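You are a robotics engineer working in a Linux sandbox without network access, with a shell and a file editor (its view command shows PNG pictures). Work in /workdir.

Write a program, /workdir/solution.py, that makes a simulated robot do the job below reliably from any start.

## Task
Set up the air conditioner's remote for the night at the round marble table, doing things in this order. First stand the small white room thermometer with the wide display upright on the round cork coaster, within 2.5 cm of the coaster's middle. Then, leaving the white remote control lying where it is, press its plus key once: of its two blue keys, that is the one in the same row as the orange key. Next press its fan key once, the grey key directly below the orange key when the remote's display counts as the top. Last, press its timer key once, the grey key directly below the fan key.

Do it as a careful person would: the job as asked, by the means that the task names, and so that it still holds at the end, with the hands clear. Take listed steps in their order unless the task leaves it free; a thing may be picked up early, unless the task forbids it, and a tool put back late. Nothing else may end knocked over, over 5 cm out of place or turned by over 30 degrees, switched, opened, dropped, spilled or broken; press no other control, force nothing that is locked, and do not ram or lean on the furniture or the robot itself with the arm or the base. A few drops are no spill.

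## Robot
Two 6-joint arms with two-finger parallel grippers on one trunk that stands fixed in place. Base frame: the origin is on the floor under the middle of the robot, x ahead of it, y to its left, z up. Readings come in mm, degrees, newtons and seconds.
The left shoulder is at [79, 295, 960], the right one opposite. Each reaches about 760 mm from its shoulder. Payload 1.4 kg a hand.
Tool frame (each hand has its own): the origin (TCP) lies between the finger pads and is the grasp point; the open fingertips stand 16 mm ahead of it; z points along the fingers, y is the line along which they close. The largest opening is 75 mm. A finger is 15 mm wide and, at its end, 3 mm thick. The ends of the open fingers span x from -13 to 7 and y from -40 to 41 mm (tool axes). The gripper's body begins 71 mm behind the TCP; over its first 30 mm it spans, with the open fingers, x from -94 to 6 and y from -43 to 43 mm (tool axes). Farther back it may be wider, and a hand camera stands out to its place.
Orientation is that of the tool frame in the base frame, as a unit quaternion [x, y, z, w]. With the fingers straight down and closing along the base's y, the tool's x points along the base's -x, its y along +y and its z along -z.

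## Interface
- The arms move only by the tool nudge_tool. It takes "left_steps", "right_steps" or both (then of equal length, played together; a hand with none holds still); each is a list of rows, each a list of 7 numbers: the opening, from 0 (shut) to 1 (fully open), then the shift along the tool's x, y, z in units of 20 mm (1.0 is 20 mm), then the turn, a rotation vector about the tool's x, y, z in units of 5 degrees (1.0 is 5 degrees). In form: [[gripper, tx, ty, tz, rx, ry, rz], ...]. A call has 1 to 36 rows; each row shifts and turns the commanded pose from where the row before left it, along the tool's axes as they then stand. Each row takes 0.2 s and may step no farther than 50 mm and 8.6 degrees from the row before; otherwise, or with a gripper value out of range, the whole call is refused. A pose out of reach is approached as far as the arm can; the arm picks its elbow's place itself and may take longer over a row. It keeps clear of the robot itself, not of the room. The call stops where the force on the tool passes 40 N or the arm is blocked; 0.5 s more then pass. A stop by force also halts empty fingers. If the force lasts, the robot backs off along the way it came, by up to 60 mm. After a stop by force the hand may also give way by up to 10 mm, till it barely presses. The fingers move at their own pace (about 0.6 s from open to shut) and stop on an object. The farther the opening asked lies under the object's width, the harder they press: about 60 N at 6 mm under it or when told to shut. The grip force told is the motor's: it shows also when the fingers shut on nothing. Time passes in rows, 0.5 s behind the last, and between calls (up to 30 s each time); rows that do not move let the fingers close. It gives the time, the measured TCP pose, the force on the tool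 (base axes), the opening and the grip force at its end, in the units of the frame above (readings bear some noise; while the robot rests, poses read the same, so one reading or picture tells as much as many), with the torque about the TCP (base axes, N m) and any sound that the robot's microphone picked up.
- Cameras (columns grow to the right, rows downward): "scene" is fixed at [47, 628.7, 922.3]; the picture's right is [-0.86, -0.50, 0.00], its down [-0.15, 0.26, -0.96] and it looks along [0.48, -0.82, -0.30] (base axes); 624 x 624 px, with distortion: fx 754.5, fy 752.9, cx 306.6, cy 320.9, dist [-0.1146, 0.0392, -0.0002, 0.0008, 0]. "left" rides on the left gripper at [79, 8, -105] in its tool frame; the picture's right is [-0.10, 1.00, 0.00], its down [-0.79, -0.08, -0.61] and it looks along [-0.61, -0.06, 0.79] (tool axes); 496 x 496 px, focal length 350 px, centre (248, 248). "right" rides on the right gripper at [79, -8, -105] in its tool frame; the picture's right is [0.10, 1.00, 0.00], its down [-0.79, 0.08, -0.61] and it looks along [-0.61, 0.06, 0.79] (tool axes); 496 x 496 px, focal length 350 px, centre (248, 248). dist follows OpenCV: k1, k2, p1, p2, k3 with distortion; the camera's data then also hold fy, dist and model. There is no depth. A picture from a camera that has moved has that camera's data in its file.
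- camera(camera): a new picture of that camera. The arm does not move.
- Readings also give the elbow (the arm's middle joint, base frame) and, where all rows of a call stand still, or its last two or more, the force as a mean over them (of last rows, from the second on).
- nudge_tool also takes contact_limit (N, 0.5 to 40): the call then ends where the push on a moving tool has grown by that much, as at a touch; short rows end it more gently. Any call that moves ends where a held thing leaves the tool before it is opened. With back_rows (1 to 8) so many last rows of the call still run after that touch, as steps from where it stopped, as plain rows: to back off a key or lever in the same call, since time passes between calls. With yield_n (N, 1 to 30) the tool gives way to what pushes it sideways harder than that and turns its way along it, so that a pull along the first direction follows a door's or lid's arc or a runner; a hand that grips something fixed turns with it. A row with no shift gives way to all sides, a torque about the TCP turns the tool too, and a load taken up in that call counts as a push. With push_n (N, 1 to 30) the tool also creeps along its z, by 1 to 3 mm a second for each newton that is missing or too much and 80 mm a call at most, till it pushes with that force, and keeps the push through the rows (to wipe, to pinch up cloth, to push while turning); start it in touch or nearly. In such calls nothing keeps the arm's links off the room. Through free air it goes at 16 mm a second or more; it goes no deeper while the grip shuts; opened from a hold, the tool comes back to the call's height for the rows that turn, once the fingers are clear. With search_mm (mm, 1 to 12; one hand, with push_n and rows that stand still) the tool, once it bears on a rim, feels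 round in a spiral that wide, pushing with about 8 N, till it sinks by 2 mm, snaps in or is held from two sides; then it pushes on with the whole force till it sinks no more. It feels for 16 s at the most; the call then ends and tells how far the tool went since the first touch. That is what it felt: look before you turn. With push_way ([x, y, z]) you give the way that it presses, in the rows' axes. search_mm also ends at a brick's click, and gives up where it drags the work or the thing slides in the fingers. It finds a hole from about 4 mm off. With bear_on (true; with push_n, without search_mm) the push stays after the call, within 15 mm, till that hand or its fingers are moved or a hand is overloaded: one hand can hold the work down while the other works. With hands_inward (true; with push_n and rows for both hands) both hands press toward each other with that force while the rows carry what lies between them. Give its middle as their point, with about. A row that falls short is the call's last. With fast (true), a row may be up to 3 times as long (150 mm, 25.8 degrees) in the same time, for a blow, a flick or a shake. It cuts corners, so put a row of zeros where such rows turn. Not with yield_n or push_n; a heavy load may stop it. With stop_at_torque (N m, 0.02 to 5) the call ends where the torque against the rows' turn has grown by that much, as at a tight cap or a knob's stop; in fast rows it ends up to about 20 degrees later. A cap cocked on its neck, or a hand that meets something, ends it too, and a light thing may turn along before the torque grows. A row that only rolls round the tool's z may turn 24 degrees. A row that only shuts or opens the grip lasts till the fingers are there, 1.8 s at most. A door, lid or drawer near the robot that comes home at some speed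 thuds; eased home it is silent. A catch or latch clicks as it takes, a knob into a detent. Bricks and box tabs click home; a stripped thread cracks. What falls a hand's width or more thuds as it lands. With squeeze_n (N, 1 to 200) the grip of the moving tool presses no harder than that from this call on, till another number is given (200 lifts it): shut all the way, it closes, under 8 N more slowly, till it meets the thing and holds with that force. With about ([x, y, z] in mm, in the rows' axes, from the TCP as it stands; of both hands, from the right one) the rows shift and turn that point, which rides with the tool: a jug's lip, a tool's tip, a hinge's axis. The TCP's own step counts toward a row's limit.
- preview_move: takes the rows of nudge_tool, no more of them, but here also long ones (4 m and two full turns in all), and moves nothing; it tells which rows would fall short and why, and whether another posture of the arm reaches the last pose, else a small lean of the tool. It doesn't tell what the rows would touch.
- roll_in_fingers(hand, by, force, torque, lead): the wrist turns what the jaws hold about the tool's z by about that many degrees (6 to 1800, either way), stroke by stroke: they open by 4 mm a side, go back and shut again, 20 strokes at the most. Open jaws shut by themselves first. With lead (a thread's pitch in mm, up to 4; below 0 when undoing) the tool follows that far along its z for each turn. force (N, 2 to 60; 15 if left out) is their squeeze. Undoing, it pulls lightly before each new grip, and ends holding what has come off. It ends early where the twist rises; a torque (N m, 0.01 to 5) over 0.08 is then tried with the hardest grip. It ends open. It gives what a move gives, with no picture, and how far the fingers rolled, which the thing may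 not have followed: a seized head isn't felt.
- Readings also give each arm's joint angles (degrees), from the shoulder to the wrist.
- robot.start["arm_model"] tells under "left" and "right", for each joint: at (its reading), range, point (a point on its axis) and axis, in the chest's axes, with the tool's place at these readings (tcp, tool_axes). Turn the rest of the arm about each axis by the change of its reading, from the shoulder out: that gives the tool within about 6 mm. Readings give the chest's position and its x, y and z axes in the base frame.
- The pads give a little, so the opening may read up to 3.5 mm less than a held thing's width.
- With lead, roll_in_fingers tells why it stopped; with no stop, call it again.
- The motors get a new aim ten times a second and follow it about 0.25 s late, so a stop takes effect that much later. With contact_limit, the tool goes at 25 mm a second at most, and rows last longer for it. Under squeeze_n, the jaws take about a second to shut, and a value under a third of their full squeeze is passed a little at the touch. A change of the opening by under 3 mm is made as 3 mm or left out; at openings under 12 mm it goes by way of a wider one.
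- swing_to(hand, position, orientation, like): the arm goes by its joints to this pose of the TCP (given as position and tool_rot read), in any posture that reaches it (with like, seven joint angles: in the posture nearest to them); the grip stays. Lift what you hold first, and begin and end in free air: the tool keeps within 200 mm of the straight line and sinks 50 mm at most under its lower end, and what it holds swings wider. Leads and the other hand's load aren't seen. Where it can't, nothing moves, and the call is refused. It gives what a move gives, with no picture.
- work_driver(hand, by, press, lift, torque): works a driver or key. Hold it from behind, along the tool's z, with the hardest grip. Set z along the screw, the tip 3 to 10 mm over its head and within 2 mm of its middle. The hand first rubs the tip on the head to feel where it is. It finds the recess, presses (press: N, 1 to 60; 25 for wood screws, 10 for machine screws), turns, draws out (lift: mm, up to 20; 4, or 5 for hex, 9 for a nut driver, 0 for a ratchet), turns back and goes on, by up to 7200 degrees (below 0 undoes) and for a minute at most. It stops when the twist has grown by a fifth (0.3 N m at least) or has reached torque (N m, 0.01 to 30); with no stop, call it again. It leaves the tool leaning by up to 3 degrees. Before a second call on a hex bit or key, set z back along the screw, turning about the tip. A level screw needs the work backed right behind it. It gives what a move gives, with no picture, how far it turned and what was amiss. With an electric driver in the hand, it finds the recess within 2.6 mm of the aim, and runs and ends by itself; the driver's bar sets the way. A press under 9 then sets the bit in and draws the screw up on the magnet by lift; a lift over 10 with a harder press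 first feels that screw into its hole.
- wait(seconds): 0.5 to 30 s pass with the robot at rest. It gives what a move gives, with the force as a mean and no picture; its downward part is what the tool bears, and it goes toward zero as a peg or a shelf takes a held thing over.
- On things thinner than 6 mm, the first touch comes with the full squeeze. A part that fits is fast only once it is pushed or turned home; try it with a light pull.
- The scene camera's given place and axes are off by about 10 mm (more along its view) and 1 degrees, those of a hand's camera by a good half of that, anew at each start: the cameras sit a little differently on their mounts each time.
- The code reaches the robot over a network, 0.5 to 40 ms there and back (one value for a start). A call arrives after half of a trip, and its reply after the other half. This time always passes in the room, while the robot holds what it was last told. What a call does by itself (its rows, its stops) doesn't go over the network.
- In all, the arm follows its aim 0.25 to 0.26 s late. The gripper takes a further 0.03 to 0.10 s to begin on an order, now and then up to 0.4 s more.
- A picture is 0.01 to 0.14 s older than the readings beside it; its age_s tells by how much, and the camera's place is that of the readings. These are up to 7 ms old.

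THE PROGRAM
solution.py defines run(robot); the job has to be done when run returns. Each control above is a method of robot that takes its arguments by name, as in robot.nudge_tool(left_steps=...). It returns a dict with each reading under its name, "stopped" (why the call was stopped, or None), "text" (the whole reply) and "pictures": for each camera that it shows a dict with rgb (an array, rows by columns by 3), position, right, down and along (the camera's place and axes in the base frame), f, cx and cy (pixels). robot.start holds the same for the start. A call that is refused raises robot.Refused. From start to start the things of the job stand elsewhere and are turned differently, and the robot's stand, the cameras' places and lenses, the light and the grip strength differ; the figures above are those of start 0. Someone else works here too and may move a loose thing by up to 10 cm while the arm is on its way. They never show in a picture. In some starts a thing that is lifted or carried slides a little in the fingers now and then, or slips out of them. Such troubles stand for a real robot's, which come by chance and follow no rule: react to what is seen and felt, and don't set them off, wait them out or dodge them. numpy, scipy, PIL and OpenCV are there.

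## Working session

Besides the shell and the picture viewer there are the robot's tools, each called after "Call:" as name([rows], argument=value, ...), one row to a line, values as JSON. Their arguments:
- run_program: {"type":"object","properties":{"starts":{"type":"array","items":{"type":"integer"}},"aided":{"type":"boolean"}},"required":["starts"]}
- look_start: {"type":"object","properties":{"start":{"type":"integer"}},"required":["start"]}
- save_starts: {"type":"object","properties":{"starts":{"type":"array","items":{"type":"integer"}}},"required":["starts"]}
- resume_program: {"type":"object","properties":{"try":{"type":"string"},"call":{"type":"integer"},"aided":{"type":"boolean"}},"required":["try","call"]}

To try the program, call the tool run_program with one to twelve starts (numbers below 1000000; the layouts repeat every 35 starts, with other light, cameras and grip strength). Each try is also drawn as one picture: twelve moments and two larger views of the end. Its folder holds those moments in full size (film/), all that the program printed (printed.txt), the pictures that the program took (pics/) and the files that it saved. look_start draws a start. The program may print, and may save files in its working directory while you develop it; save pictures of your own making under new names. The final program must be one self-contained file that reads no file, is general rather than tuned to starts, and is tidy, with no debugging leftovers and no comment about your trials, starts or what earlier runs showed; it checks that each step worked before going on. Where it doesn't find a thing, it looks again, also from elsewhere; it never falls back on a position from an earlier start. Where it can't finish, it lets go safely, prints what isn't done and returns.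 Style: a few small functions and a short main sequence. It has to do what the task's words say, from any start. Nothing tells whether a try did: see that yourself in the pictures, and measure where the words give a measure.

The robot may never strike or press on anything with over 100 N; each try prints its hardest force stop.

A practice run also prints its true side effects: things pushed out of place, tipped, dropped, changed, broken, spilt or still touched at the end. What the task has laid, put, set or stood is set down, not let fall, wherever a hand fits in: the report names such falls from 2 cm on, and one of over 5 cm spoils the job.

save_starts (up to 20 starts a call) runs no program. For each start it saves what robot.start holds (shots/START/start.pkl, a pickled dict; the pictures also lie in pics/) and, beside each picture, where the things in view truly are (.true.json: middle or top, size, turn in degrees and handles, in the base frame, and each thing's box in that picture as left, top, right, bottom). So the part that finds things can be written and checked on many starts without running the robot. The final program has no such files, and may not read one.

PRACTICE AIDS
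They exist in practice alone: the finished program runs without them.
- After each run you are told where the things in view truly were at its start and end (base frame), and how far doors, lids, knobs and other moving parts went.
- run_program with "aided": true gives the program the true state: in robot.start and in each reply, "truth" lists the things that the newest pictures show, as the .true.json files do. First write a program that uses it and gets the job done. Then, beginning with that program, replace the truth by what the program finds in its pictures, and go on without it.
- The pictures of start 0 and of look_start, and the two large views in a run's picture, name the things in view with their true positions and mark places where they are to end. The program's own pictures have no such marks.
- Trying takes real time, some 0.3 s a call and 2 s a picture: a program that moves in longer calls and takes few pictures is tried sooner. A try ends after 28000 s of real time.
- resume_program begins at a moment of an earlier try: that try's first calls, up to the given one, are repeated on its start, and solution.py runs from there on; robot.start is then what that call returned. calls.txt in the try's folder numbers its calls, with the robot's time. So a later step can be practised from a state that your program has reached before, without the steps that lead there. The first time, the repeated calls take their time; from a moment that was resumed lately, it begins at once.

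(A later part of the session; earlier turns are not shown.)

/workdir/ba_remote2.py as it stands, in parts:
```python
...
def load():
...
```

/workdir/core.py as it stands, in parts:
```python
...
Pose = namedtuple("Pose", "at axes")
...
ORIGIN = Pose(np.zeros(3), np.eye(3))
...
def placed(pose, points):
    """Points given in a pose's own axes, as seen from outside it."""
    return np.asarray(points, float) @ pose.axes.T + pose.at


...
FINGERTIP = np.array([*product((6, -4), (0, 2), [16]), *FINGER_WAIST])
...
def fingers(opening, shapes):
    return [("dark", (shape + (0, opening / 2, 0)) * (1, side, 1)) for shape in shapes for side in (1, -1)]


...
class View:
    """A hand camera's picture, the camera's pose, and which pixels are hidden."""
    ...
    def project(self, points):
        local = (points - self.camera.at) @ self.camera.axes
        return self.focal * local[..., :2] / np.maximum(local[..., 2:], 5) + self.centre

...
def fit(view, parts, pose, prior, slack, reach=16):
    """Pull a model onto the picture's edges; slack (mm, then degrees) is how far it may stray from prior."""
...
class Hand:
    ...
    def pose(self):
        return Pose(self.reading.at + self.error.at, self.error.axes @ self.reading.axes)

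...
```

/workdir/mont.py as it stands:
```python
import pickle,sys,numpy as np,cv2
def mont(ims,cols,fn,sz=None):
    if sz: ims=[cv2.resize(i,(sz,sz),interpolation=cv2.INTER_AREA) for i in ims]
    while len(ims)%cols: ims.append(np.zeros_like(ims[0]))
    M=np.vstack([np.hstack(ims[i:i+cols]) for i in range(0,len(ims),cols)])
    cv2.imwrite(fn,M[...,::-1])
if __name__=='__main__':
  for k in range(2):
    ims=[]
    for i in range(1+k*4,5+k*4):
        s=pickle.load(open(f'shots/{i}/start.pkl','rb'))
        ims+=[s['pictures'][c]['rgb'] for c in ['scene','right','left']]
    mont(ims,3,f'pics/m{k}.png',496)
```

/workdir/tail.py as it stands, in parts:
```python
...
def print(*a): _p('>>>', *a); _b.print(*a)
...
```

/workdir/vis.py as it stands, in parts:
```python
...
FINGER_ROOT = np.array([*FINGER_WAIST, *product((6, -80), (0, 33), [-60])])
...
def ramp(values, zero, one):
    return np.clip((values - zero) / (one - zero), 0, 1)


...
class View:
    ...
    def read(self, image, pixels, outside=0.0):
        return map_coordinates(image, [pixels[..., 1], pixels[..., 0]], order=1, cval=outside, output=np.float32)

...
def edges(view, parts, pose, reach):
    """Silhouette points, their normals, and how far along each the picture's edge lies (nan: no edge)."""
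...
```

View /workdir/runs/026_start106/film.png

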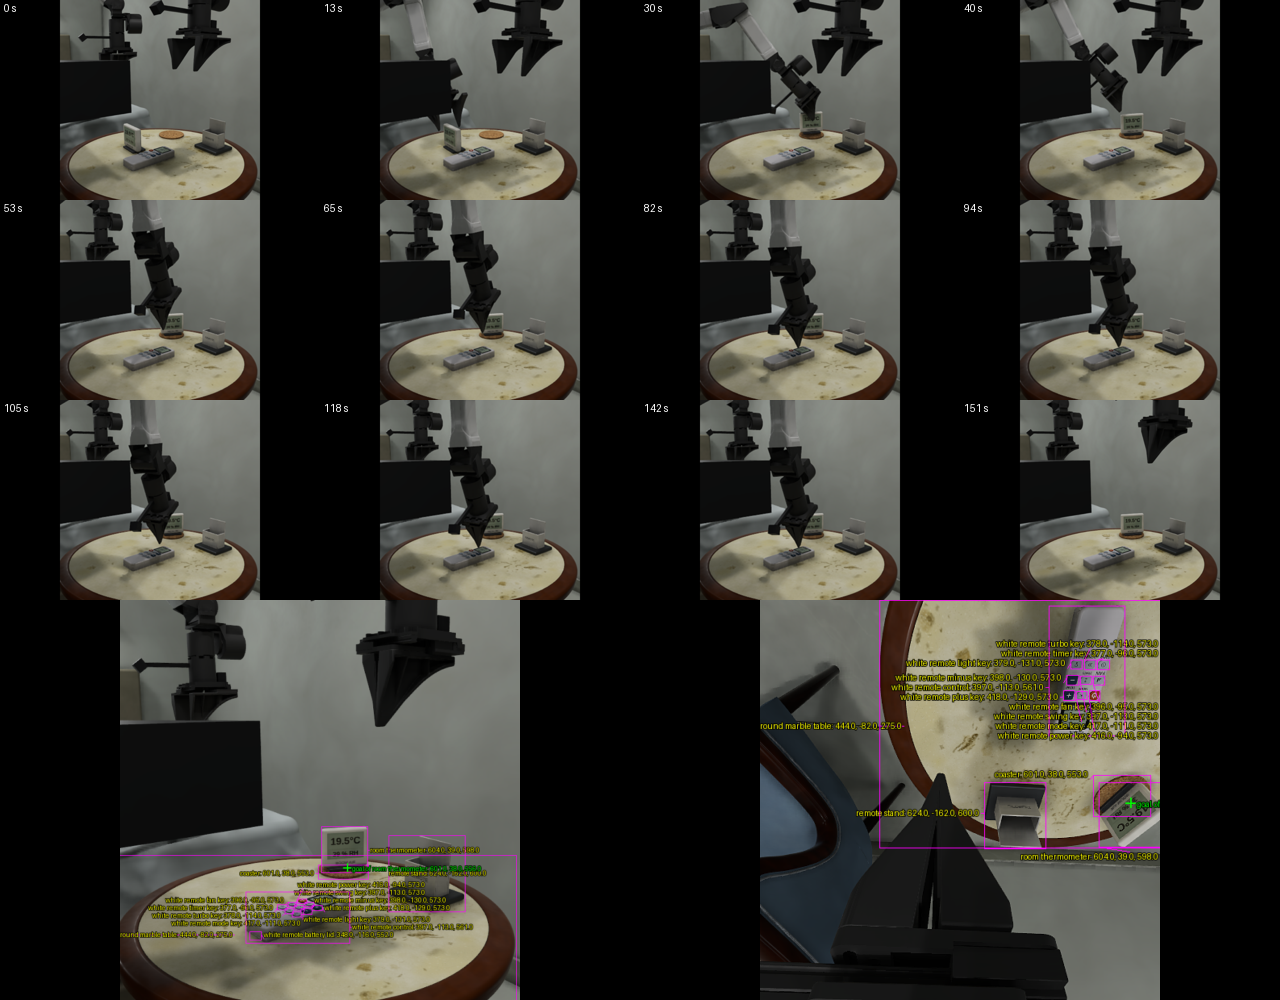

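```bash
cd /workdir && grep -n "look.* right" runs/026_start106/log.txt | head -4 | cut -c1-200; grep -h "look.*fing" runs/02[0-6]_*/log.txt | awk '{print $2, $(NF-4),$(NF-3),$(NF-2),$(NF-1),$NF}' | sed 's/.*\(left\|right\).*\(\[.*\)/\1 \2/' | sort | uniq -c | sort -k1,1nr | awk '{print}' | head -0
python3 - <<'E'
import re,glob
for f in sorted(glob.glob('runs/02[0-6]_*/log.txt')):
    out={}
    for l in open(f):
        m=re.search(r'look\d+ (\w+) .* fing (\[.*\]) ([\d.]+)',l)
        if m:
            o=out.setdefault(m[1],[]); 
            if not o or o[-1][1]!=m[3]: o.append((m[2],m[3]))
    if out: print(f.split('/')[1],' | '.join(f'{k[0]} '+'>'.join(x[1] for x in v)+' '+re.sub(r' +',' ',v[-1][0]) for k,v in out.items()))
E
python3 - <<'E'
import pickle,cv2,numpy as np
from core import *
from mont import mont
d=pickle.load(open('runs/026_start106/looks.pkl','rb'))
ims=[]
for l in d['looks']:
    if l['side']=='right' and l['opening']>70:
        pic=l['reply']['pictures']['right']; v=View(pic); v.camera=Pose(*l['mount']); im=pic['rgb'].copy()
        r=fit(v,fingers(l['opening'],[FINGERTIP]),ORIGIN,ORIGIN,(6,6,6,.3,.3,.3),24); print(r.pose.at,r.match,r.seen)
        for P,c in ((ORIGIN,(0,255,0)),(r.pose,(255,0,0))):
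            for _,pts in fingers(l['opening'],[FINGERTIP]):
                cv2.polylines(im,[cv2.convexHull(v.project(placed(P,pts)).round().astype(np.int32))],True,c,1)
        ims.append(cv2.resize(im,(700,700)))
mont(ims,2,'pics/m.png')
E
```

```text
2:  look1 right __init__ tcp [ 417.5 -242.9  844.1] err [0. 0.] dz 0.0 fing [-12.2  -5.2  12.1] 0.29
61:  look14 right survey tcp [ 395.  -144.7  844. ] err [0. 0.] dz 0.0 fing [-15.6  -3.7  17.4] 0.40
67:  look15 right hover tcp [ 434.8 -127.9  637.9] err [0.6 0.4] dz -23.1 fing [-15.6  -3.7  17.4] 0.40
71:  look16 right hover tcp [ 425.6 -131.8  611.9] err [0.6 0.4] dz -23.1 fing [-15.6  -3.7  17.4] 0.40
020_start0 l 0.41>0.56>0.57>0.58 [-5.9 -5.9 10.4] | r 0.54 [ 2. -4.8 -3.6]
020_start4 l 0.51>0.54>0.56 [-2.9 4. -1.4] | r 0.56 [ 0.3 -1. -2.4]
020_start5 l 0.42>0.51 [ 3.5 -4.3 3.1] | r 0.51 [2. 4.1 0.8]
020_start7 l 0.43>0.52>0.53 [ 0.5 -0.1 -1.1] | r 0.50 [ 2.8 5.1 -3.3]
020_start8 l 0.45>0.53>0.54 [ 6.3 4.1 -1.4] | r 0.43>0.51 [ 0.5 -1.9 1.5]
020_start9 l 0.53 [ 5. -7.6 -12.8] | r 0.41>0.45 [-4. -1.4 -1.1]
021_start10 l 0.47>0.51 [ 6.5 -0. -10.7] | r 0.39>0.46 [ 7.5 -0.9 -5.8]
021_start11 l 0.28>0.56>0.57 [ 0.1 -3.7 -0.7] | r 0.53 [ 4.3 -2.2 -4.4]
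021_start13 l 0.38>0.42>0.52 [10.6 3. -3.8] | r 0.51 [ 7.7 0.5 -6.7]
021_start14 l 0.43>0.46>0.48 [-3.3 8.2 4.4] | r 0.34>0.50 [-0.1 0.8 -4.8]
021_start15 l 0.40>0.44>0.46>0.49>0.56 [-1. 1.1 -1.9] | r 0.55 [-0.3 -0.2 -2.6]
021_start16 l 0.56 [-3.9 1.6 3.1] | r 0.52 [ 14. 1.1 -12.5]
022_start18 l 0.41>0.53>0.55 [ 1.1 -2. 5.5] | r 0.37>0.51 [-2.7 1.5 -1.3]
022_start19 l 0.42>0.43 [-8.2 1.3 1.8] | r 0.45>0.46 [ 7.9 -1.2 -6.9]
022_start20 l 0.49>0.54 [ 4.2 2.8 -8.7] | r 0.50>0.54 [-6.6 -4.9 0.9]
022_start21 l 0.45>0.54>0.56>0.57 [-1. -4.5 2.6] | r 0.54 [ 1.4 2.1 -2.6]
022_start22 l 0.47 [ 5.2 -0.4 -9.2] | r 0.27>0.47 [-3. -3.6 -0.6]
023_start36 l 0.49>0.57 [-3.8 -1.3 -3.2] | r 0.46 [ 3.9 1.8 -9.3]
023_start58 l 0.36>0.40>0.44>0.55 [-0.1 -1.6 -4.9] | r 0.48 [ 9.3 0.7 -14.3]
026_start105 l 0.47>0.52>0.55 [-0.1 8.3 2.4] | r 0.55 [-14.7 4.6 -2.8]
026_start106 l 0.49 [ 2.5 -4.5 -7.4] | r 0.29>0.40 [-15.6 -3.7 17.4]
026_start107 l 0.43>0.49>0.57 [-3.5 7.9 -0.2] | r 0.41>0.48 [ 2.7 5.3 -4.7]
026_start108 l 0.48>0.54 [-0.7 -1.5 -0.8] | r 0.41>0.51 [-4.6 5.3 6.5]
026_start109 l 0.41>0.53>0.54>0.55 [-2.3 2.2 2.5] | r 0.52 [-4.5 1.6 9. ]
026_start110 l 0.45>0.47>0.57 [-6.7 -1.6 -5.2] | r 0.51 [ 6.6 0.9 -4.4]
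026_start111 l 0.49>0.53>0.56>0.57 [-1.4 3.2 -4.6] | r 0.56 [-0.2 -2.4 1.6]
026_start112 l 0.50>0.51>0.53>0.57 [-9.3 -1.1 11.2] | r 0.58 [-4.8 -6.2 8.2]
026_start113 l 0.43>0.45 [0.3 0.4 1.4] | r 0.40>0.46 [ 3.3 -0.8 -11.9]
026_start114 l 0.54>0.57 [-1.7 1. 3.2] | r 0.48 [-1.5 -4.5 9.3]
026_start115 l 0.45>0.48>0.56 [-0.8 -2.5 -8.2] | r 0.54 [-4.5 4.3 0.6]
026_start116 l 0.44>0.55 [ 4.7 -1.7 3.4] | r 0.55 [ 1.7 5.4 -1.5]
[-12.18004513  -5.1806026   12.13028935] 0.2857142857142857 1.0
[-15.63338586  -3.67621892  17.44154213] 0.39864864864864863 1.0
```

View /workdir/pics/m.png

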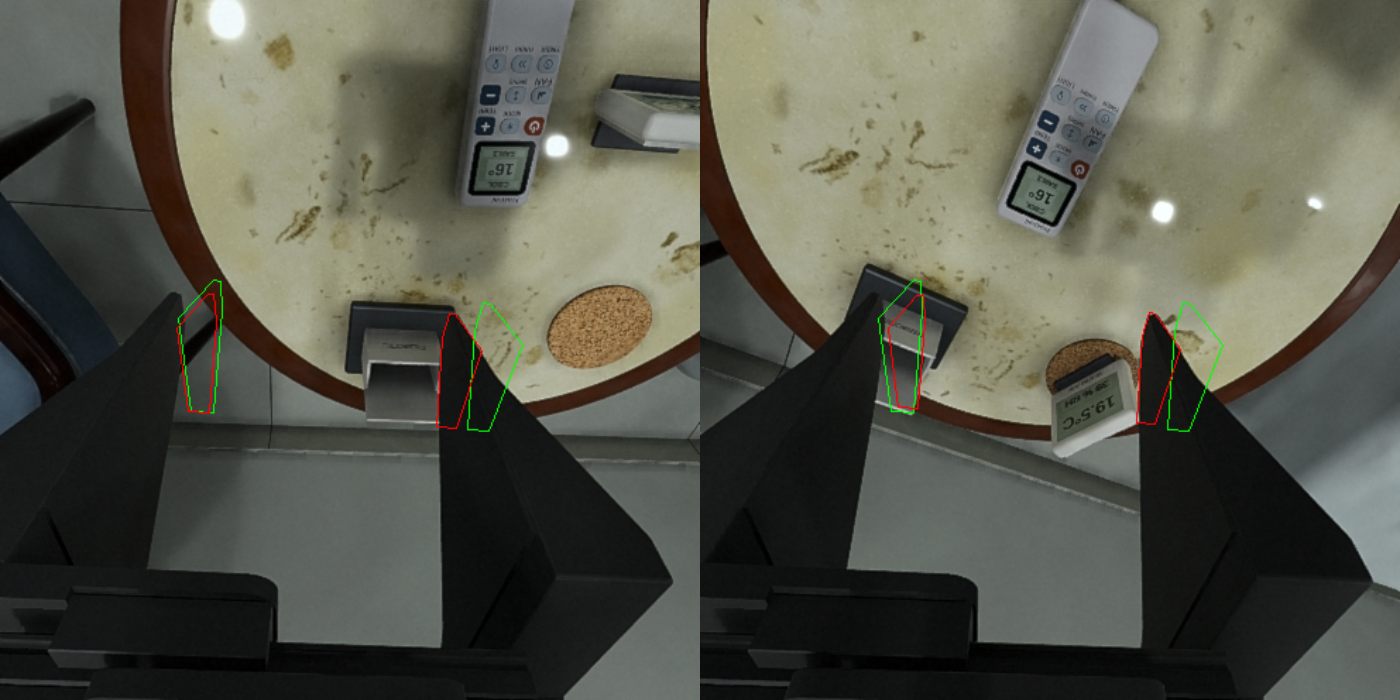

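```bash
cd /workdir && cat > t_fing2.py <<'E'
import pickle,glob,cv2,numpy as np,time,os,sys
from core import *
def data():
    if os.path.exists('fing.pkl'): return pickle.load(open('fing.pkl','rb'))
    D=[]
    for f in sorted(glob.glob('runs/02[0-9]_*/looks.pkl')+glob.glob('runs/03[0-9]_*/looks.pkl')):
        d=pickle.load(open(f,'rb'))
        for i,l in enumerate(d['looks']):
            if l['opening']>70: D.append((f.split('/')[1],l['side'],i,l['where'],l['reply']['pictures'][l['side']],l['mount'],l['opening']))
    pickle.dump(D,open('fing.pkl','wb')); return D
if __name__=='__main__':
    np.set_printoptions(suppress=True,precision=1)
    D=data(); print(len(D)); R={}; t=time.time()
    for run,side,i,where,pic,mount,op in D:
        v=View(pic); v.camera=Pose(*mount); parts=fingers(op,[FINGERTIP])
        old=fit(v,parts,ORIGIN,ORIGIN,(6,6,6,.3,.3,.3),24)
        fs=[fit(v,parts,Pose(np.array([x,y,0.]),np.eye(3)),ORIGIN,(6,6,6,.3,.3,.3),14) for x,y in product((-12,0,12),(-14,-7,0,7,14))]
        new=max(fs,key=lambda r:r.match)
        R.setdefault((run,side),[]).append((i,where,old,new))
    print('t',(time.time()-t)/len(D))
    pickle.dump({k:[(i,w,(tuple(o.pose),*o[1:]),(tuple(n.pose),*n[1:])) for i,w,o,n in v] for k,v in R.items()},open('fingres.pkl','wb'))
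    for k,v in R.items():
        best=max((x[3] for x in v),key=lambda r:r.match)
        print(k[0][4:],k[1][0],best.pose.at,' '.join(f'{o.match*100:.0f}/{np.linalg.norm(o.pose.at-best.pose.at):.0f}>{n.match*100:.0f}/{np.linalg.norm(n.pose.at-best.pose.at):.0f}' for i,w,o,n in v[:7]))
E
python3 t_fing2.py
```

```text
334
t 0.28975553641062296
start0 l [-5.9 -5.9 10.4] 41/1>41/1 56/0>56/0 57/0>57/0 58/0>58/0 46/0>46/0 32/12>19/25 30/2>30/2
start0 r [ 2.  -4.8 -3.6] 54/0>54/0 50/0>50/0
start4 l [-2.9  4.  -1.4] 51/0>52/1 54/0>54/0 56/0>56/0 56/0>56/0 43/2>43/2 39/29>24/12 40/19>40/19
start4 r [ 0.3 -1.  -2.4] 56/0>56/0 51/0>51/0
start5 l [ 3.5 -4.3  3.1] 42/2>42/2 51/0>51/0 29/7>33/28 26/0>31/32 34/0>34/0 46/1>46/1 45/0>45/0
start5 r [2.  4.1 0.8] 51/0>51/0 48/1>48/1
start7 l [ 0.5 -0.1 -1.4] 43/0>43/0 52/0>52/0 42/1>42/1 47/1>47/1 50/0>50/0 53/0>54/0 40/0>40/0
start7 r [ 2.8  5.1 -3.3] 50/0>50/0 49/0>49/0
start8 l [ 6.3  4.1 -1.4] 45/1>45/1 43/0>43/0 53/0>53/0 39/1>39/1 35/1>35/1 52/0>52/0 54/0>54/0
start8 r [ 0.5 -1.9  1.5] 43/0>43/0 51/0>51/0
start9 l [  5.1  -7.5 -13. ] 53/0>53/0 51/0>51/0 35/35>54/0 25/26>40/1 29/22>47/1 32/17>48/0 31/17>52/0
start9 r [-4.  -1.4 -1.1] 41/1>41/1 45/0>45/0
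start10 l [  6.5  -0.  -10.7] 47/0>47/0 51/0>51/0 34/0>35/35 32/1>32/1 45/0>45/0 46/0>46/0 42/0>42/0
start10 r [ 7.5 -0.9 -5.8] 39/0>39/0 46/0>46/0
start11 l [ 0.1 -3.7 -0.7] 28/1>31/14 56/0>56/0 57/0>57/0 55/0>55/0 44/0>44/0 42/1>42/1 45/1>45/1
start11 r [ 4.3 -2.2 -4.4] 53/0>53/0 47/0>47/0
start13 l [10.6  3.  -3.8] 38/19>38/19 38/3>38/3 42/0>42/0 52/0>52/0 23/26>23/26 19/3>34/36 16/12>35/34
start13 r [ 7.7  0.5 -6.7] 51/0>51/0 51/0>51/0
start14 l [-3.3  8.2  4.4] 43/2>43/2 46/0>46/0 32/0>32/0 36/0>36/0 43/0>43/0 48/0>48/0 39/0>39/0
start14 r [-0.1  0.8 -4.8] 34/1>34/1 50/0>50/0
start15 l [-1.   1.1 -1.9] 40/0>40/0 44/0>44/0 34/0>34/0 46/0>46/0 49/0>49/0 56/0>56/0 37/1>37/1
start15 r [-0.3 -0.2 -2.6] 55/0>55/0 44/0>44/0
start16 l [-3.9  1.6  3.1] 56/0>56/0 54/0>54/0 55/0>55/0 23/25>25/15 20/17>41/29 19/7>42/28 22/1>42/27
start16 r [ 14.    1.1 -12.5] 52/0>52/0 48/0>48/0
start18 l [ 1.2 -2.   5.3] 41/1>41/1 53/0>53/0 55/0>56/0 54/0>54/0 17/11>32/24 20/7>36/23 27/1>32/22
start18 r [-2.7  1.5 -1.3] 37/1>37/1 51/0>51/0
start19 l [-8.2  1.3  1.8] 42/2>42/2 41/5>41/5 19/13>23/16 28/0>28/0 37/0>37/0 43/0>43/0 36/0>36/0
start19 r [ 7.9 -1.2 -6.9] 45/0>45/0 46/0>46/0
start20 l [ 4.2  2.8 -8.7] 49/0>49/0 42/0>42/0 54/0>54/0 49/0>49/0 44/0>44/0 47/0>47/0 48/0>48/0
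start20 r [-6.6 -4.9  0.9] 50/0>50/0 54/0>54/0
start21 l [-1.  -4.5  2.6] 45/1>45/1 54/0>56/1 47/0>47/0 56/0>56/0 46/0>46/0 53/0>53/0 55/0>55/0
start21 r [ 1.4  2.1 -2.6] 54/0>54/0 54/0>54/0
start22 l [ 5.2 -0.4 -9.2] 47/0>47/0 44/0>44/0 30/1>30/1 30/1>30/1 38/0>38/0 42/0>42/0 35/1>35/1
start22 r [-3.  -3.6 -0.6] 27/1>27/1 47/0>47/0
start36 l [-3.8 -1.3 -3.2] 49/0>49/0 47/0>47/0 32/1>33/1 37/1>37/1 34/0>34/0 45/9>45/9 57/0>57/0
start36 r [ 3.9  1.8 -9.3] 46/0>46/0 45/0>45/0
start58 l [-0.1 -1.6 -4.9] 36/1>36/1 40/1>40/1 31/1>31/1 44/1>44/1 55/0>55/0 51/0>51/0 32/1>32/1
start58 r [  9.3   0.7 -14.3] 48/0>48/0 47/0>47/0
start105 l [-0.1  8.3  2.4] 47/0>47/0 52/0>52/0 55/0>55/0 31/1>31/1 33/1>34/1 39/1>39/1 47/1>47/1
start105 r [-14.7   4.6  -2.8] 55/0>55/0 20/18>52/0
start106 l [ 2.5 -4.5 -7.4] 49/0>49/0 46/0>46/0 25/8>32/26 26/12>27/12 35/0>35/0 42/1>42/1 35/10>35/10
start106 r [ -1.9 -10.2  -4.1] 29/20>40/1 40/26>43/0
start107 l [-3.5  7.9 -0.2] 43/0>43/0 49/0>49/0 57/0>57/0 52/0>52/0 51/0>51/0 49/0>50/0 44/0>45/0
start107 r [ 2.7  5.3 -4.7] 41/0>41/0 48/0>48/0
start108 l [-0.7 -1.5 -0.8] 48/1>48/1 54/0>54/0 37/20>38/20 34/24>32/18 38/20>38/15 38/19>36/14 46/0>46/0
start108 r [-4.6  5.3  6.5] 41/0>41/0 51/0>51/0
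start109 l [-2.3  2.2  2.5] 41/1>41/1 53/0>53/0 54/0>54/0 55/0>55/0 44/2>45/2 37/25>37/24 37/17>35/16
start109 r [-4.5  1.6  9. ] 52/0>52/0 51/0>51/0
start110 l [-6.7 -1.6 -5.2] 45/1>47/1 47/0>47/0 19/20>31/24 20/2>32/26 26/4>40/28 33/0>38/26 57/0>57/0
start110 r [ 6.6  0.9 -4.4] 51/0>51/0 48/0>48/0
start111 l [-1.4  3.2 -4.6] 49/0>49/0 46/0>46/0 48/0>48/0 53/0>53/0 56/0>56/0 57/0>57/0 47/0>47/0
start111 r [-0.2 -2.4  1.6] 56/0>56/0 42/1>41/1
start112 l [-9.3 -1.1 11.2] 50/0>50/0 51/0>51/0 43/0>43/0 47/0>47/0 53/0>53/0 57/0>57/0 42/1>42/1
start112 r [-4.8 -6.2  8.2] 58/0>58/0 51/0>51/0
start113 l [0.3 0.4 1.4] 43/2>43/2 42/0>42/0 32/0>32/0 33/0>33/0 36/0>36/0 45/0>45/0 41/1>41/1
start113 r [  3.3  -0.8 -11.9] 40/0>40/0 46/0>46/0
start114 l [-1.7  1.   3.2] 54/0>55/0 57/0>57/0 40/0>40/0 47/0>47/0 53/0>53/0 55/0>55/0 44/1>44/1
start114 r [-1.5 -4.5  9.3] 48/0>48/0 47/0>47/0
start115 l [-0.8 -2.5 -8.2] 45/0>45/0 48/0>48/0 20/1>20/1 27/1>27/1 56/0>56/0 39/0>39/0 28/0>28/0
start115 r [-4.5  4.3  0.6] 54/0>54/0 47/0>47/0
start116 l [ 4.7 -1.7  3.4] 44/0>44/0 55/0>55/0 55/0>55/0 46/0>46/0 51/0>51/0 55/0>55/0 55/0>55/0
start116 r [ 1.7  5.4 -1.5] 55/0>55/0 49/0>49/0
```

```bash
cd /workdir && cat > t_fing3.py <<'E'
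from t_fing2 import *
from mont import mont
D=data(); R=pickle.load(open('fingres.pkl','rb'))
ims=[]
for run,side,i in (('020_start0','left',4),('026_start112','right',1)):
    best=max((x[3] for x in R[run,side]),key=lambda r:r[1]); P=Pose(*best[0])
    _,_,_,where,pic,mount,op=[d for d in D if d[:3]==(run,side,i)][0]
    v=View(pic); v.camera=Pose(*mount); k=1000/496
    im=cv2.resize((255*(pic['rgb']/255.)**.6).astype(np.uint8),(1000,1000),interpolation=cv2.INTER_CUBIC)
    for _,pts in fingers(op,[FINGERTIP,FINGER_ROOT]):
        cv2.polylines(im,[cv2.convexHull(((v.project(placed(P,pts))+.5)*k).round().astype(np.int32))],True,(255,0,0),1)
    ims.append(im[350:])
cv2.imwrite('pics/m.png',np.vstack(ims)[...,::-1])
E
python3 t_fing3.py
```

```text
(no output)
```

View /workdir/pics/m.png

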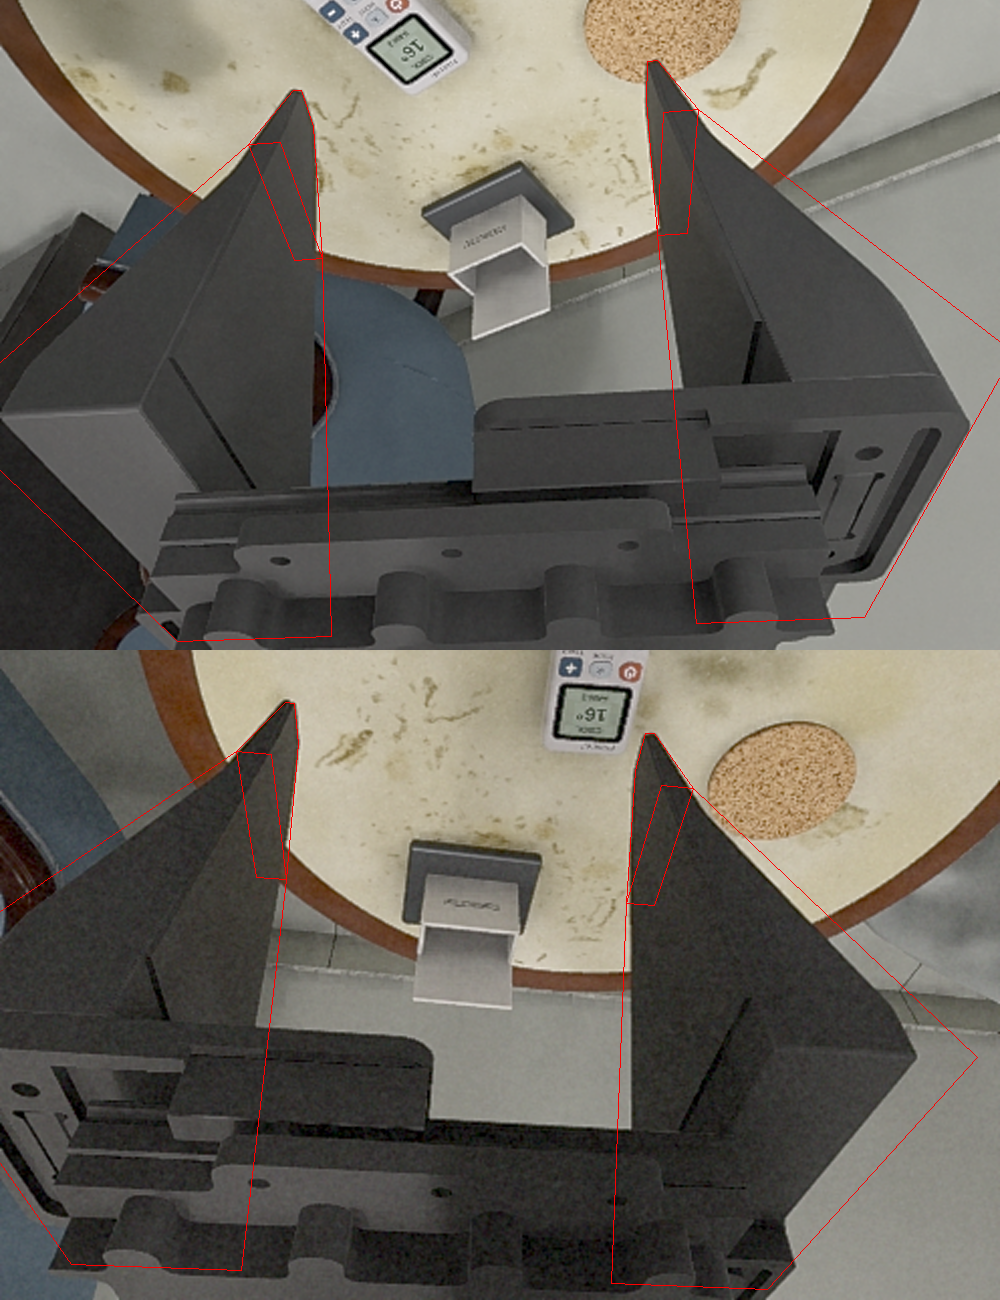

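```bash
cd /workdir && cat > t_fing4.py <<'E'
from t_fing2 import *
D=data(); R=pickle.load(open('fingres.pkl','rb'))
if not os.path.exists('fcand.pkl'):
    C=[]
    for run,side,i,where,pic,mount,op in D:
        v=View(pic); v.camera=Pose(*mount); parts=fingers(op,[FINGERTIP]); c=[]
        for x,y in product((-12,0,12),(-14,-7,0,7,14)):
            r=fit(v,parts,Pose(np.array([x,y,0.]),np.eye(3)),ORIGIN,(6,6,6,.3,.3,.3),14)
            c.append((tuple(r.pose),r.match))
        C.append(c)
    pickle.dump(C,open('fcand.pkl','wb'))
C=pickle.load(open('fcand.pkl','rb'))
IN=np.array([(5,1,13),(4,2,5),(0,3,-3),(-8,2,0),(0,6,-15),(-20,3,-15),(0,10,-28)],float)
OUT=np.array([(6,1,21),(6,-3,16),(6,5.5,16),(-4,-3,10),(6,8,6),(-14,-3,3),(6,11,-3)],float)
rows=[]
for (run,side,i,where,pic,mount,op),c in zip(D,C):
    v=View(pic); v.camera=Pose(*mount); true=max((x[3] for x in R[run,side]),key=lambda r:r[1])[0][0]
    g=v.maps['bright']/2
    for pose,match in c:
        P=Pose(*pose); f=[]
        for s,part in zip((1,-1),fingers(op,[FINGERTIP])):
            a,b=(v.read(g,v.project(placed(P,(q+(0,op/2,0))*(1,s,1)))) for q in (IN,OUT))
            _,_,gaps,_=edges(v,[part],P,3)
            f.append((np.mean(abs(gaps)<1.6),ramp(a,.6,.35).mean(),ramp(b,.3,.6).mean()))
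        rows.append((run,side,i,where,np.linalg.norm(P.at-true),match,np.array(f)))
pickle.dump(rows,open('frows.pkl','wb'))
E
python3 t_fing4.py; cat > t_fing5.py <<'E'
import pickle,numpy as np
rows=pickle.load(open('frows.pkl','rb'))
S={'match':lambda m,f:m,'minmatch':lambda m,f:f[:,0].min(),'m*col':lambda m,f:m*f[:,1:].mean(),'m*in*out':lambda m,f:m*f[:,1].mean()*f[:,2].mean(),
   'm*mincol':lambda m,f:m*f[:,1:].min(),'min(all)':lambda m,f:f.prod(1).min(),'m*in':lambda m,f:m*f[:,1].min()}
for n,s in S.items():
    wrong=sorted(((s(m,f),run[4:],side[0],i,round(d)) for run,side,i,w,d,m,f in rows if d>3.5),reverse=True)
    wr=[];[wr.append(w) for w in wrong if w[1:4] not in [x[1:4] for x in wr] and len(wr)<4]
    best={}
    for run,side,i,w,d,m,f in rows:
        if d<=3.5 and i<3 or (d<=3.5 and side=='right'): best[run,side]=max(best.get((run,side),0),s(m,f))
    print(n,'wrong',[(round(float(w[0]),2),*w[1:]) for w in wr],'\n    right',np.round(sorted(best.values())[:12],2),'median %.2f'%np.median(list(best.values())),len(best))
E
python3 t_fing5.py
```

```text
match wrong [(0.48, 'start58', 'l', 17, 17), (0.45, 'start36', 'l', 6, 9), (0.44, 'start13', 'r', 1, 33), (0.44, 'start58', 'l', 11, 26)] 
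    right [0.38 0.4  0.42 0.43 0.43 0.44 0.45 0.45 0.46 0.46 0.46 0.46] median 0.51 62
minmatch wrong [(0.41, 'start16', 'l', 7, 27), (0.41, 'start16', 'l', 6, 28), (0.4, 'start16', 'l', 15, 4), (0.39, 'start109', 'l', 9, 17)] 
    right [0.21 0.29 0.33 0.35 0.35 0.35 0.36 0.36 0.37 0.39 0.39 0.4 ] median 0.48 62
m*col wrong [(0.38, 'start36', 'l', 6, 9), (0.37, 'start58', 'l', 17, 17), (0.36, 'start13', 'r', 1, 33), (0.36, 'start19', 'l', 2, 5)] 
    right [0.32 0.32 0.36 0.37 0.38 0.39 0.4  0.4  0.41 0.41 0.41 0.42] median 0.49 62
m*in*out wrong [(0.32, 'start36', 'l', 6, 9), (0.31, 'start19', 'l', 2, 5), (0.3, 'start16', 'l', 15, 4), (0.29, 'start13', 'r', 1, 33)] 
    right [0.22 0.25 0.31 0.32 0.32 0.34 0.34 0.35 0.36 0.36 0.37 0.37] median 0.47 62
m*mincol wrong [(0.32, 'start36', 'l', 6, 9), (0.28, 'start36', 'l', 15, 5), (0.27, 'start36', 'l', 10, 5), (0.27, 'start110', 'l', 2, 5)] 
    right [0.1  0.13 0.18 0.19 0.2  0.26 0.27 0.28 0.3  0.3  0.32 0.32] median 0.44 62
min(all) wrong [(0.26, 'start36', 'l', 10, 5), (0.26, 'start21', 'l', 2, 7), (0.25, 'start16', 'l', 15, 4), (0.25, 'start110', 'l', 2, 5)] 
    right [0.07 0.07 0.14 0.16 0.17 0.2  0.23 0.24 0.25 0.25 0.25 0.25] median 0.43 62
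m*in wrong [(0.41, 'start19', 'l', 2, 5), (0.39, 'start16', 'l', 5, 29), (0.38, 'start36', 'l', 6, 9), (0.38, 'start58', 'l', 12, 10)] 
    right [0.38 0.4  0.42 0.43 0.43 0.44 0.45 0.45 0.46 0.46 0.46 0.46] median 0.51 62
```

```bash
cd /workdir && cat > t_fing6.py <<'E'
from t_fing2 import *
np.set_printoptions(suppress=True,precision=1)
D=data(); R=pickle.load(open('fingres.pkl','rb'))
G={}
for d in D: G.setdefault(d[:2],[]).append(d)
for k,ds in G.items():
    true=max((x[3] for x in R[k]),key=lambda r:r[1])[0][0]; comp=None; o=[]
    for run,side,i,where,pic,mount,op in ds[:6]:
        v=View(pic); v.camera=Pose(*mount); parts=fingers(op,[FINGERTIP])
        comp=v.maps['dark'] if comp is None else np.minimum(comp,v.maps['dark']); v.maps['dark']=comp
        fs=[fit(v,parts,Pose(np.array([x,y,0.]),np.eye(3)),ORIGIN,(6,6,6,.3,.3,.3),14) for x,y in product((-10,0,10),(-10,0,10))]
        b=max(fs,key=lambda r:r.match); w=max([r.match for r in fs if np.linalg.norm(r.pose.at-true)>3.5],default=0)
        o.append(f'{b.match*100:.0f}/{np.linalg.norm(b.pose.at-true):.1f}({w*100:2.0f})')
    print(k[0][9:].ljust(3),k[1][0],' '.join(o))
E
python3 t_fing6.py
```

```text
0   l 41/1.4(26) 59/0.2(26) 58/0.2(26) 58/0.2(26) 58/0.2(26) 58/0.2(26)
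0   r 54/0.0(12) 55/0.1(12)
4   l 51/0.4(34) 55/0.2(12) 55/0.0( 1) 56/0.0( 1) 55/0.1( 1) 55/0.1(14)
4   r 56/0.0(31) 55/0.2( 6)
5   l 42/1.6(36) 54/0.3(11) 54/0.3(12) 55/0.3(11) 55/0.3(26) 55/0.3(26)
5   r 51/0.0(17) 55/0.7(13)
7   l 43/0.4(34) 51/0.2(35) 53/0.2(35) 53/0.2(35) 55/0.1(34) 56/0.1(16)
7   r 50/0.0(27) 54/0.1(35)
8   l 45/0.7(21) 52/0.1(14) 53/0.1(15) 53/0.1(15) 53/0.1(15) 53/0.1(10)
8   r 43/0.4(25) 55/0.1(19)
9   l 53/0.2(31) 54/0.1(32) 54/0.0(32) 54/0.0(32) 54/0.1(32) 54/0.0(32)
9   r 41/0.8(25) 55/0.3(27)
10  l 47/0.4(31) 53/0.1(32) 53/0.2(34) 53/0.2(34) 53/0.2(35) 53/0.3(34)
10  r 39/0.3(34) 45/0.0(33)
11  l 28/0.2(12) 56/0.0(20) 56/0.0(10) 56/0.0( 4) 56/0.1( 4) 56/0.1( 4)
11  r 53/0.0(41) 53/0.0(42)
13  l 38/18.9(38) 38/3.1(34) 47/0.1(27) 53/0.0(27) 53/0.0(27) 53/0.0(29)
13  r 51/0.0(44) 54/0.1(30)
14  l 43/1.6(12) 51/0.3( 4) 51/0.3( 4) 51/0.2( 4) 51/0.2( 3) 52/0.3( 2)
14  r 34/0.7(31) 50/0.1(30)
15  l 40/0.3(32) 48/0.2(32) 52/0.2(32) 53/0.2(32) 55/0.2(34) 55/0.2(27)
15  r 55/0.0(36) 57/0.3(14)
16  l 56/0.0(16) 57/0.0(23) 56/0.1(28) 56/0.1(28) 56/0.1(28) 56/0.1(28)
16  r 52/0.0(39) 52/0.0(35)
18  l 41/1.0(35) 56/0.2(28) 55/0.2(26) 55/0.2(26) 55/0.2(26) 55/0.2(26)
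18  r 37/0.7(32) 51/0.0(29)
19  l 42/1.9(21) 45/2.6(38) 45/2.5(38) 45/2.0(27) 47/1.0(27) 46/0.4(26)
19  r 45/0.0(32) 50/0.1(31)
20  l 49/0.4(32) 55/0.1(31) 54/0.0(31) 54/0.0(29) 54/0.0(30) 54/0.0(28)
20  r 50/0.2(30) 58/0.3( 6)
21  l 45/0.8(13) 56/0.1(11) 54/0.1(10) 56/0.1( 1) 56/0.1( 1) 56/0.1( 1)
21  r 54/0.0(12) 55/0.1(15)
22  l 47/0.0(29) 52/0.1(38) 54/0.0(37) 54/0.0(35) 54/0.0(32) 54/0.0(32)
22  r 27/0.5(10) 48/0.1(33)
36  l 49/0.2( 8) 51/0.2(35) 51/0.1(35) 51/0.1(35) 54/0.1(35) 55/0.1(28)
36  r 46/0.0(28) 54/0.1(35)
58  l 36/1.1(34) 44/0.4(36) 46/0.3(40) 51/0.3(43) 54/0.0(28) 55/0.0(29)
58  r 48/0.0(29) 53/0.1(39)
105 l 47/0.2( 6) 55/0.1( 4) 55/0.1(10) 55/0.1(26) 55/0.1(10) 55/0.1(10)
105 r 55/0.0(31) 58/0.2(28)
106 l 49/0.0(32) 51/0.0(34) 49/0.1(34) 52/0.1(34) 55/0.1(31) 55/0.1(31)
106 r 40/0.5(28) 51/0.1(39)
107 l 43/0.5(32) 55/0.1(19) 56/0.1( 1) 56/0.1( 1) 56/0.1( 1) 56/0.1( 1)
107 r 41/0.1(23) 49/0.1(34)
108 l 48/0.5(36) 57/0.1(11) 57/0.1(12) 57/0.1(13) 57/0.1(12) 57/0.1(12)
108 r 41/0.3(18) 52/0.0(19)
109 l 41/0.9(15) 55/0.0(29) 56/0.1( 0) 56/0.2( 1) 56/0.2( 1) 56/0.2(15)
109 r 52/0.0(18) 56/0.5(21)
110 l 47/0.5(32) 55/0.5(30) 55/0.5(27) 55/0.4(27) 55/0.5(27) 56/0.4(29)
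110 r 51/0.0(15) 52/0.2(29)
111 l 49/0.5( 9) 52/0.4(15) 56/0.2(15) 56/0.1(17) 56/0.0(17) 56/0.0(29)
111 r 56/0.0(12) 56/0.0(17)
112 l 50/0.4(26) 58/0.1(30) 58/0.1(30) 58/0.1(30) 58/0.1(30) 58/0.1(30)
112 r 58/0.0(27) 58/0.1( 9)
113 l 43/2.0(34) 50/0.5(12) 51/0.4(29) 51/0.4(12) 52/0.5(11) 52/0.4( 8)
113 r 40/0.1(32) 48/0.1(31)
114 l 54/0.1(14) 56/0.1(28) 56/0.1(29) 56/0.1(28) 56/0.1(26) 56/0.1(28)
114 r 48/0.0(28) 49/0.0(29)
115 l 45/0.2(34) 54/0.1(32) 54/0.1(32) 55/0.1(31) 56/0.0( 7) 56/0.0( 7)
115 r 54/0.0(31) 55/0.2(13)
116 l 44/0.2(15) 55/0.2(23) 55/0.2(11) 55/0.2(10) 55/0.2(10) 55/0.2(10)
116 r 55/0.0(10) 54/0.2( 9)
```

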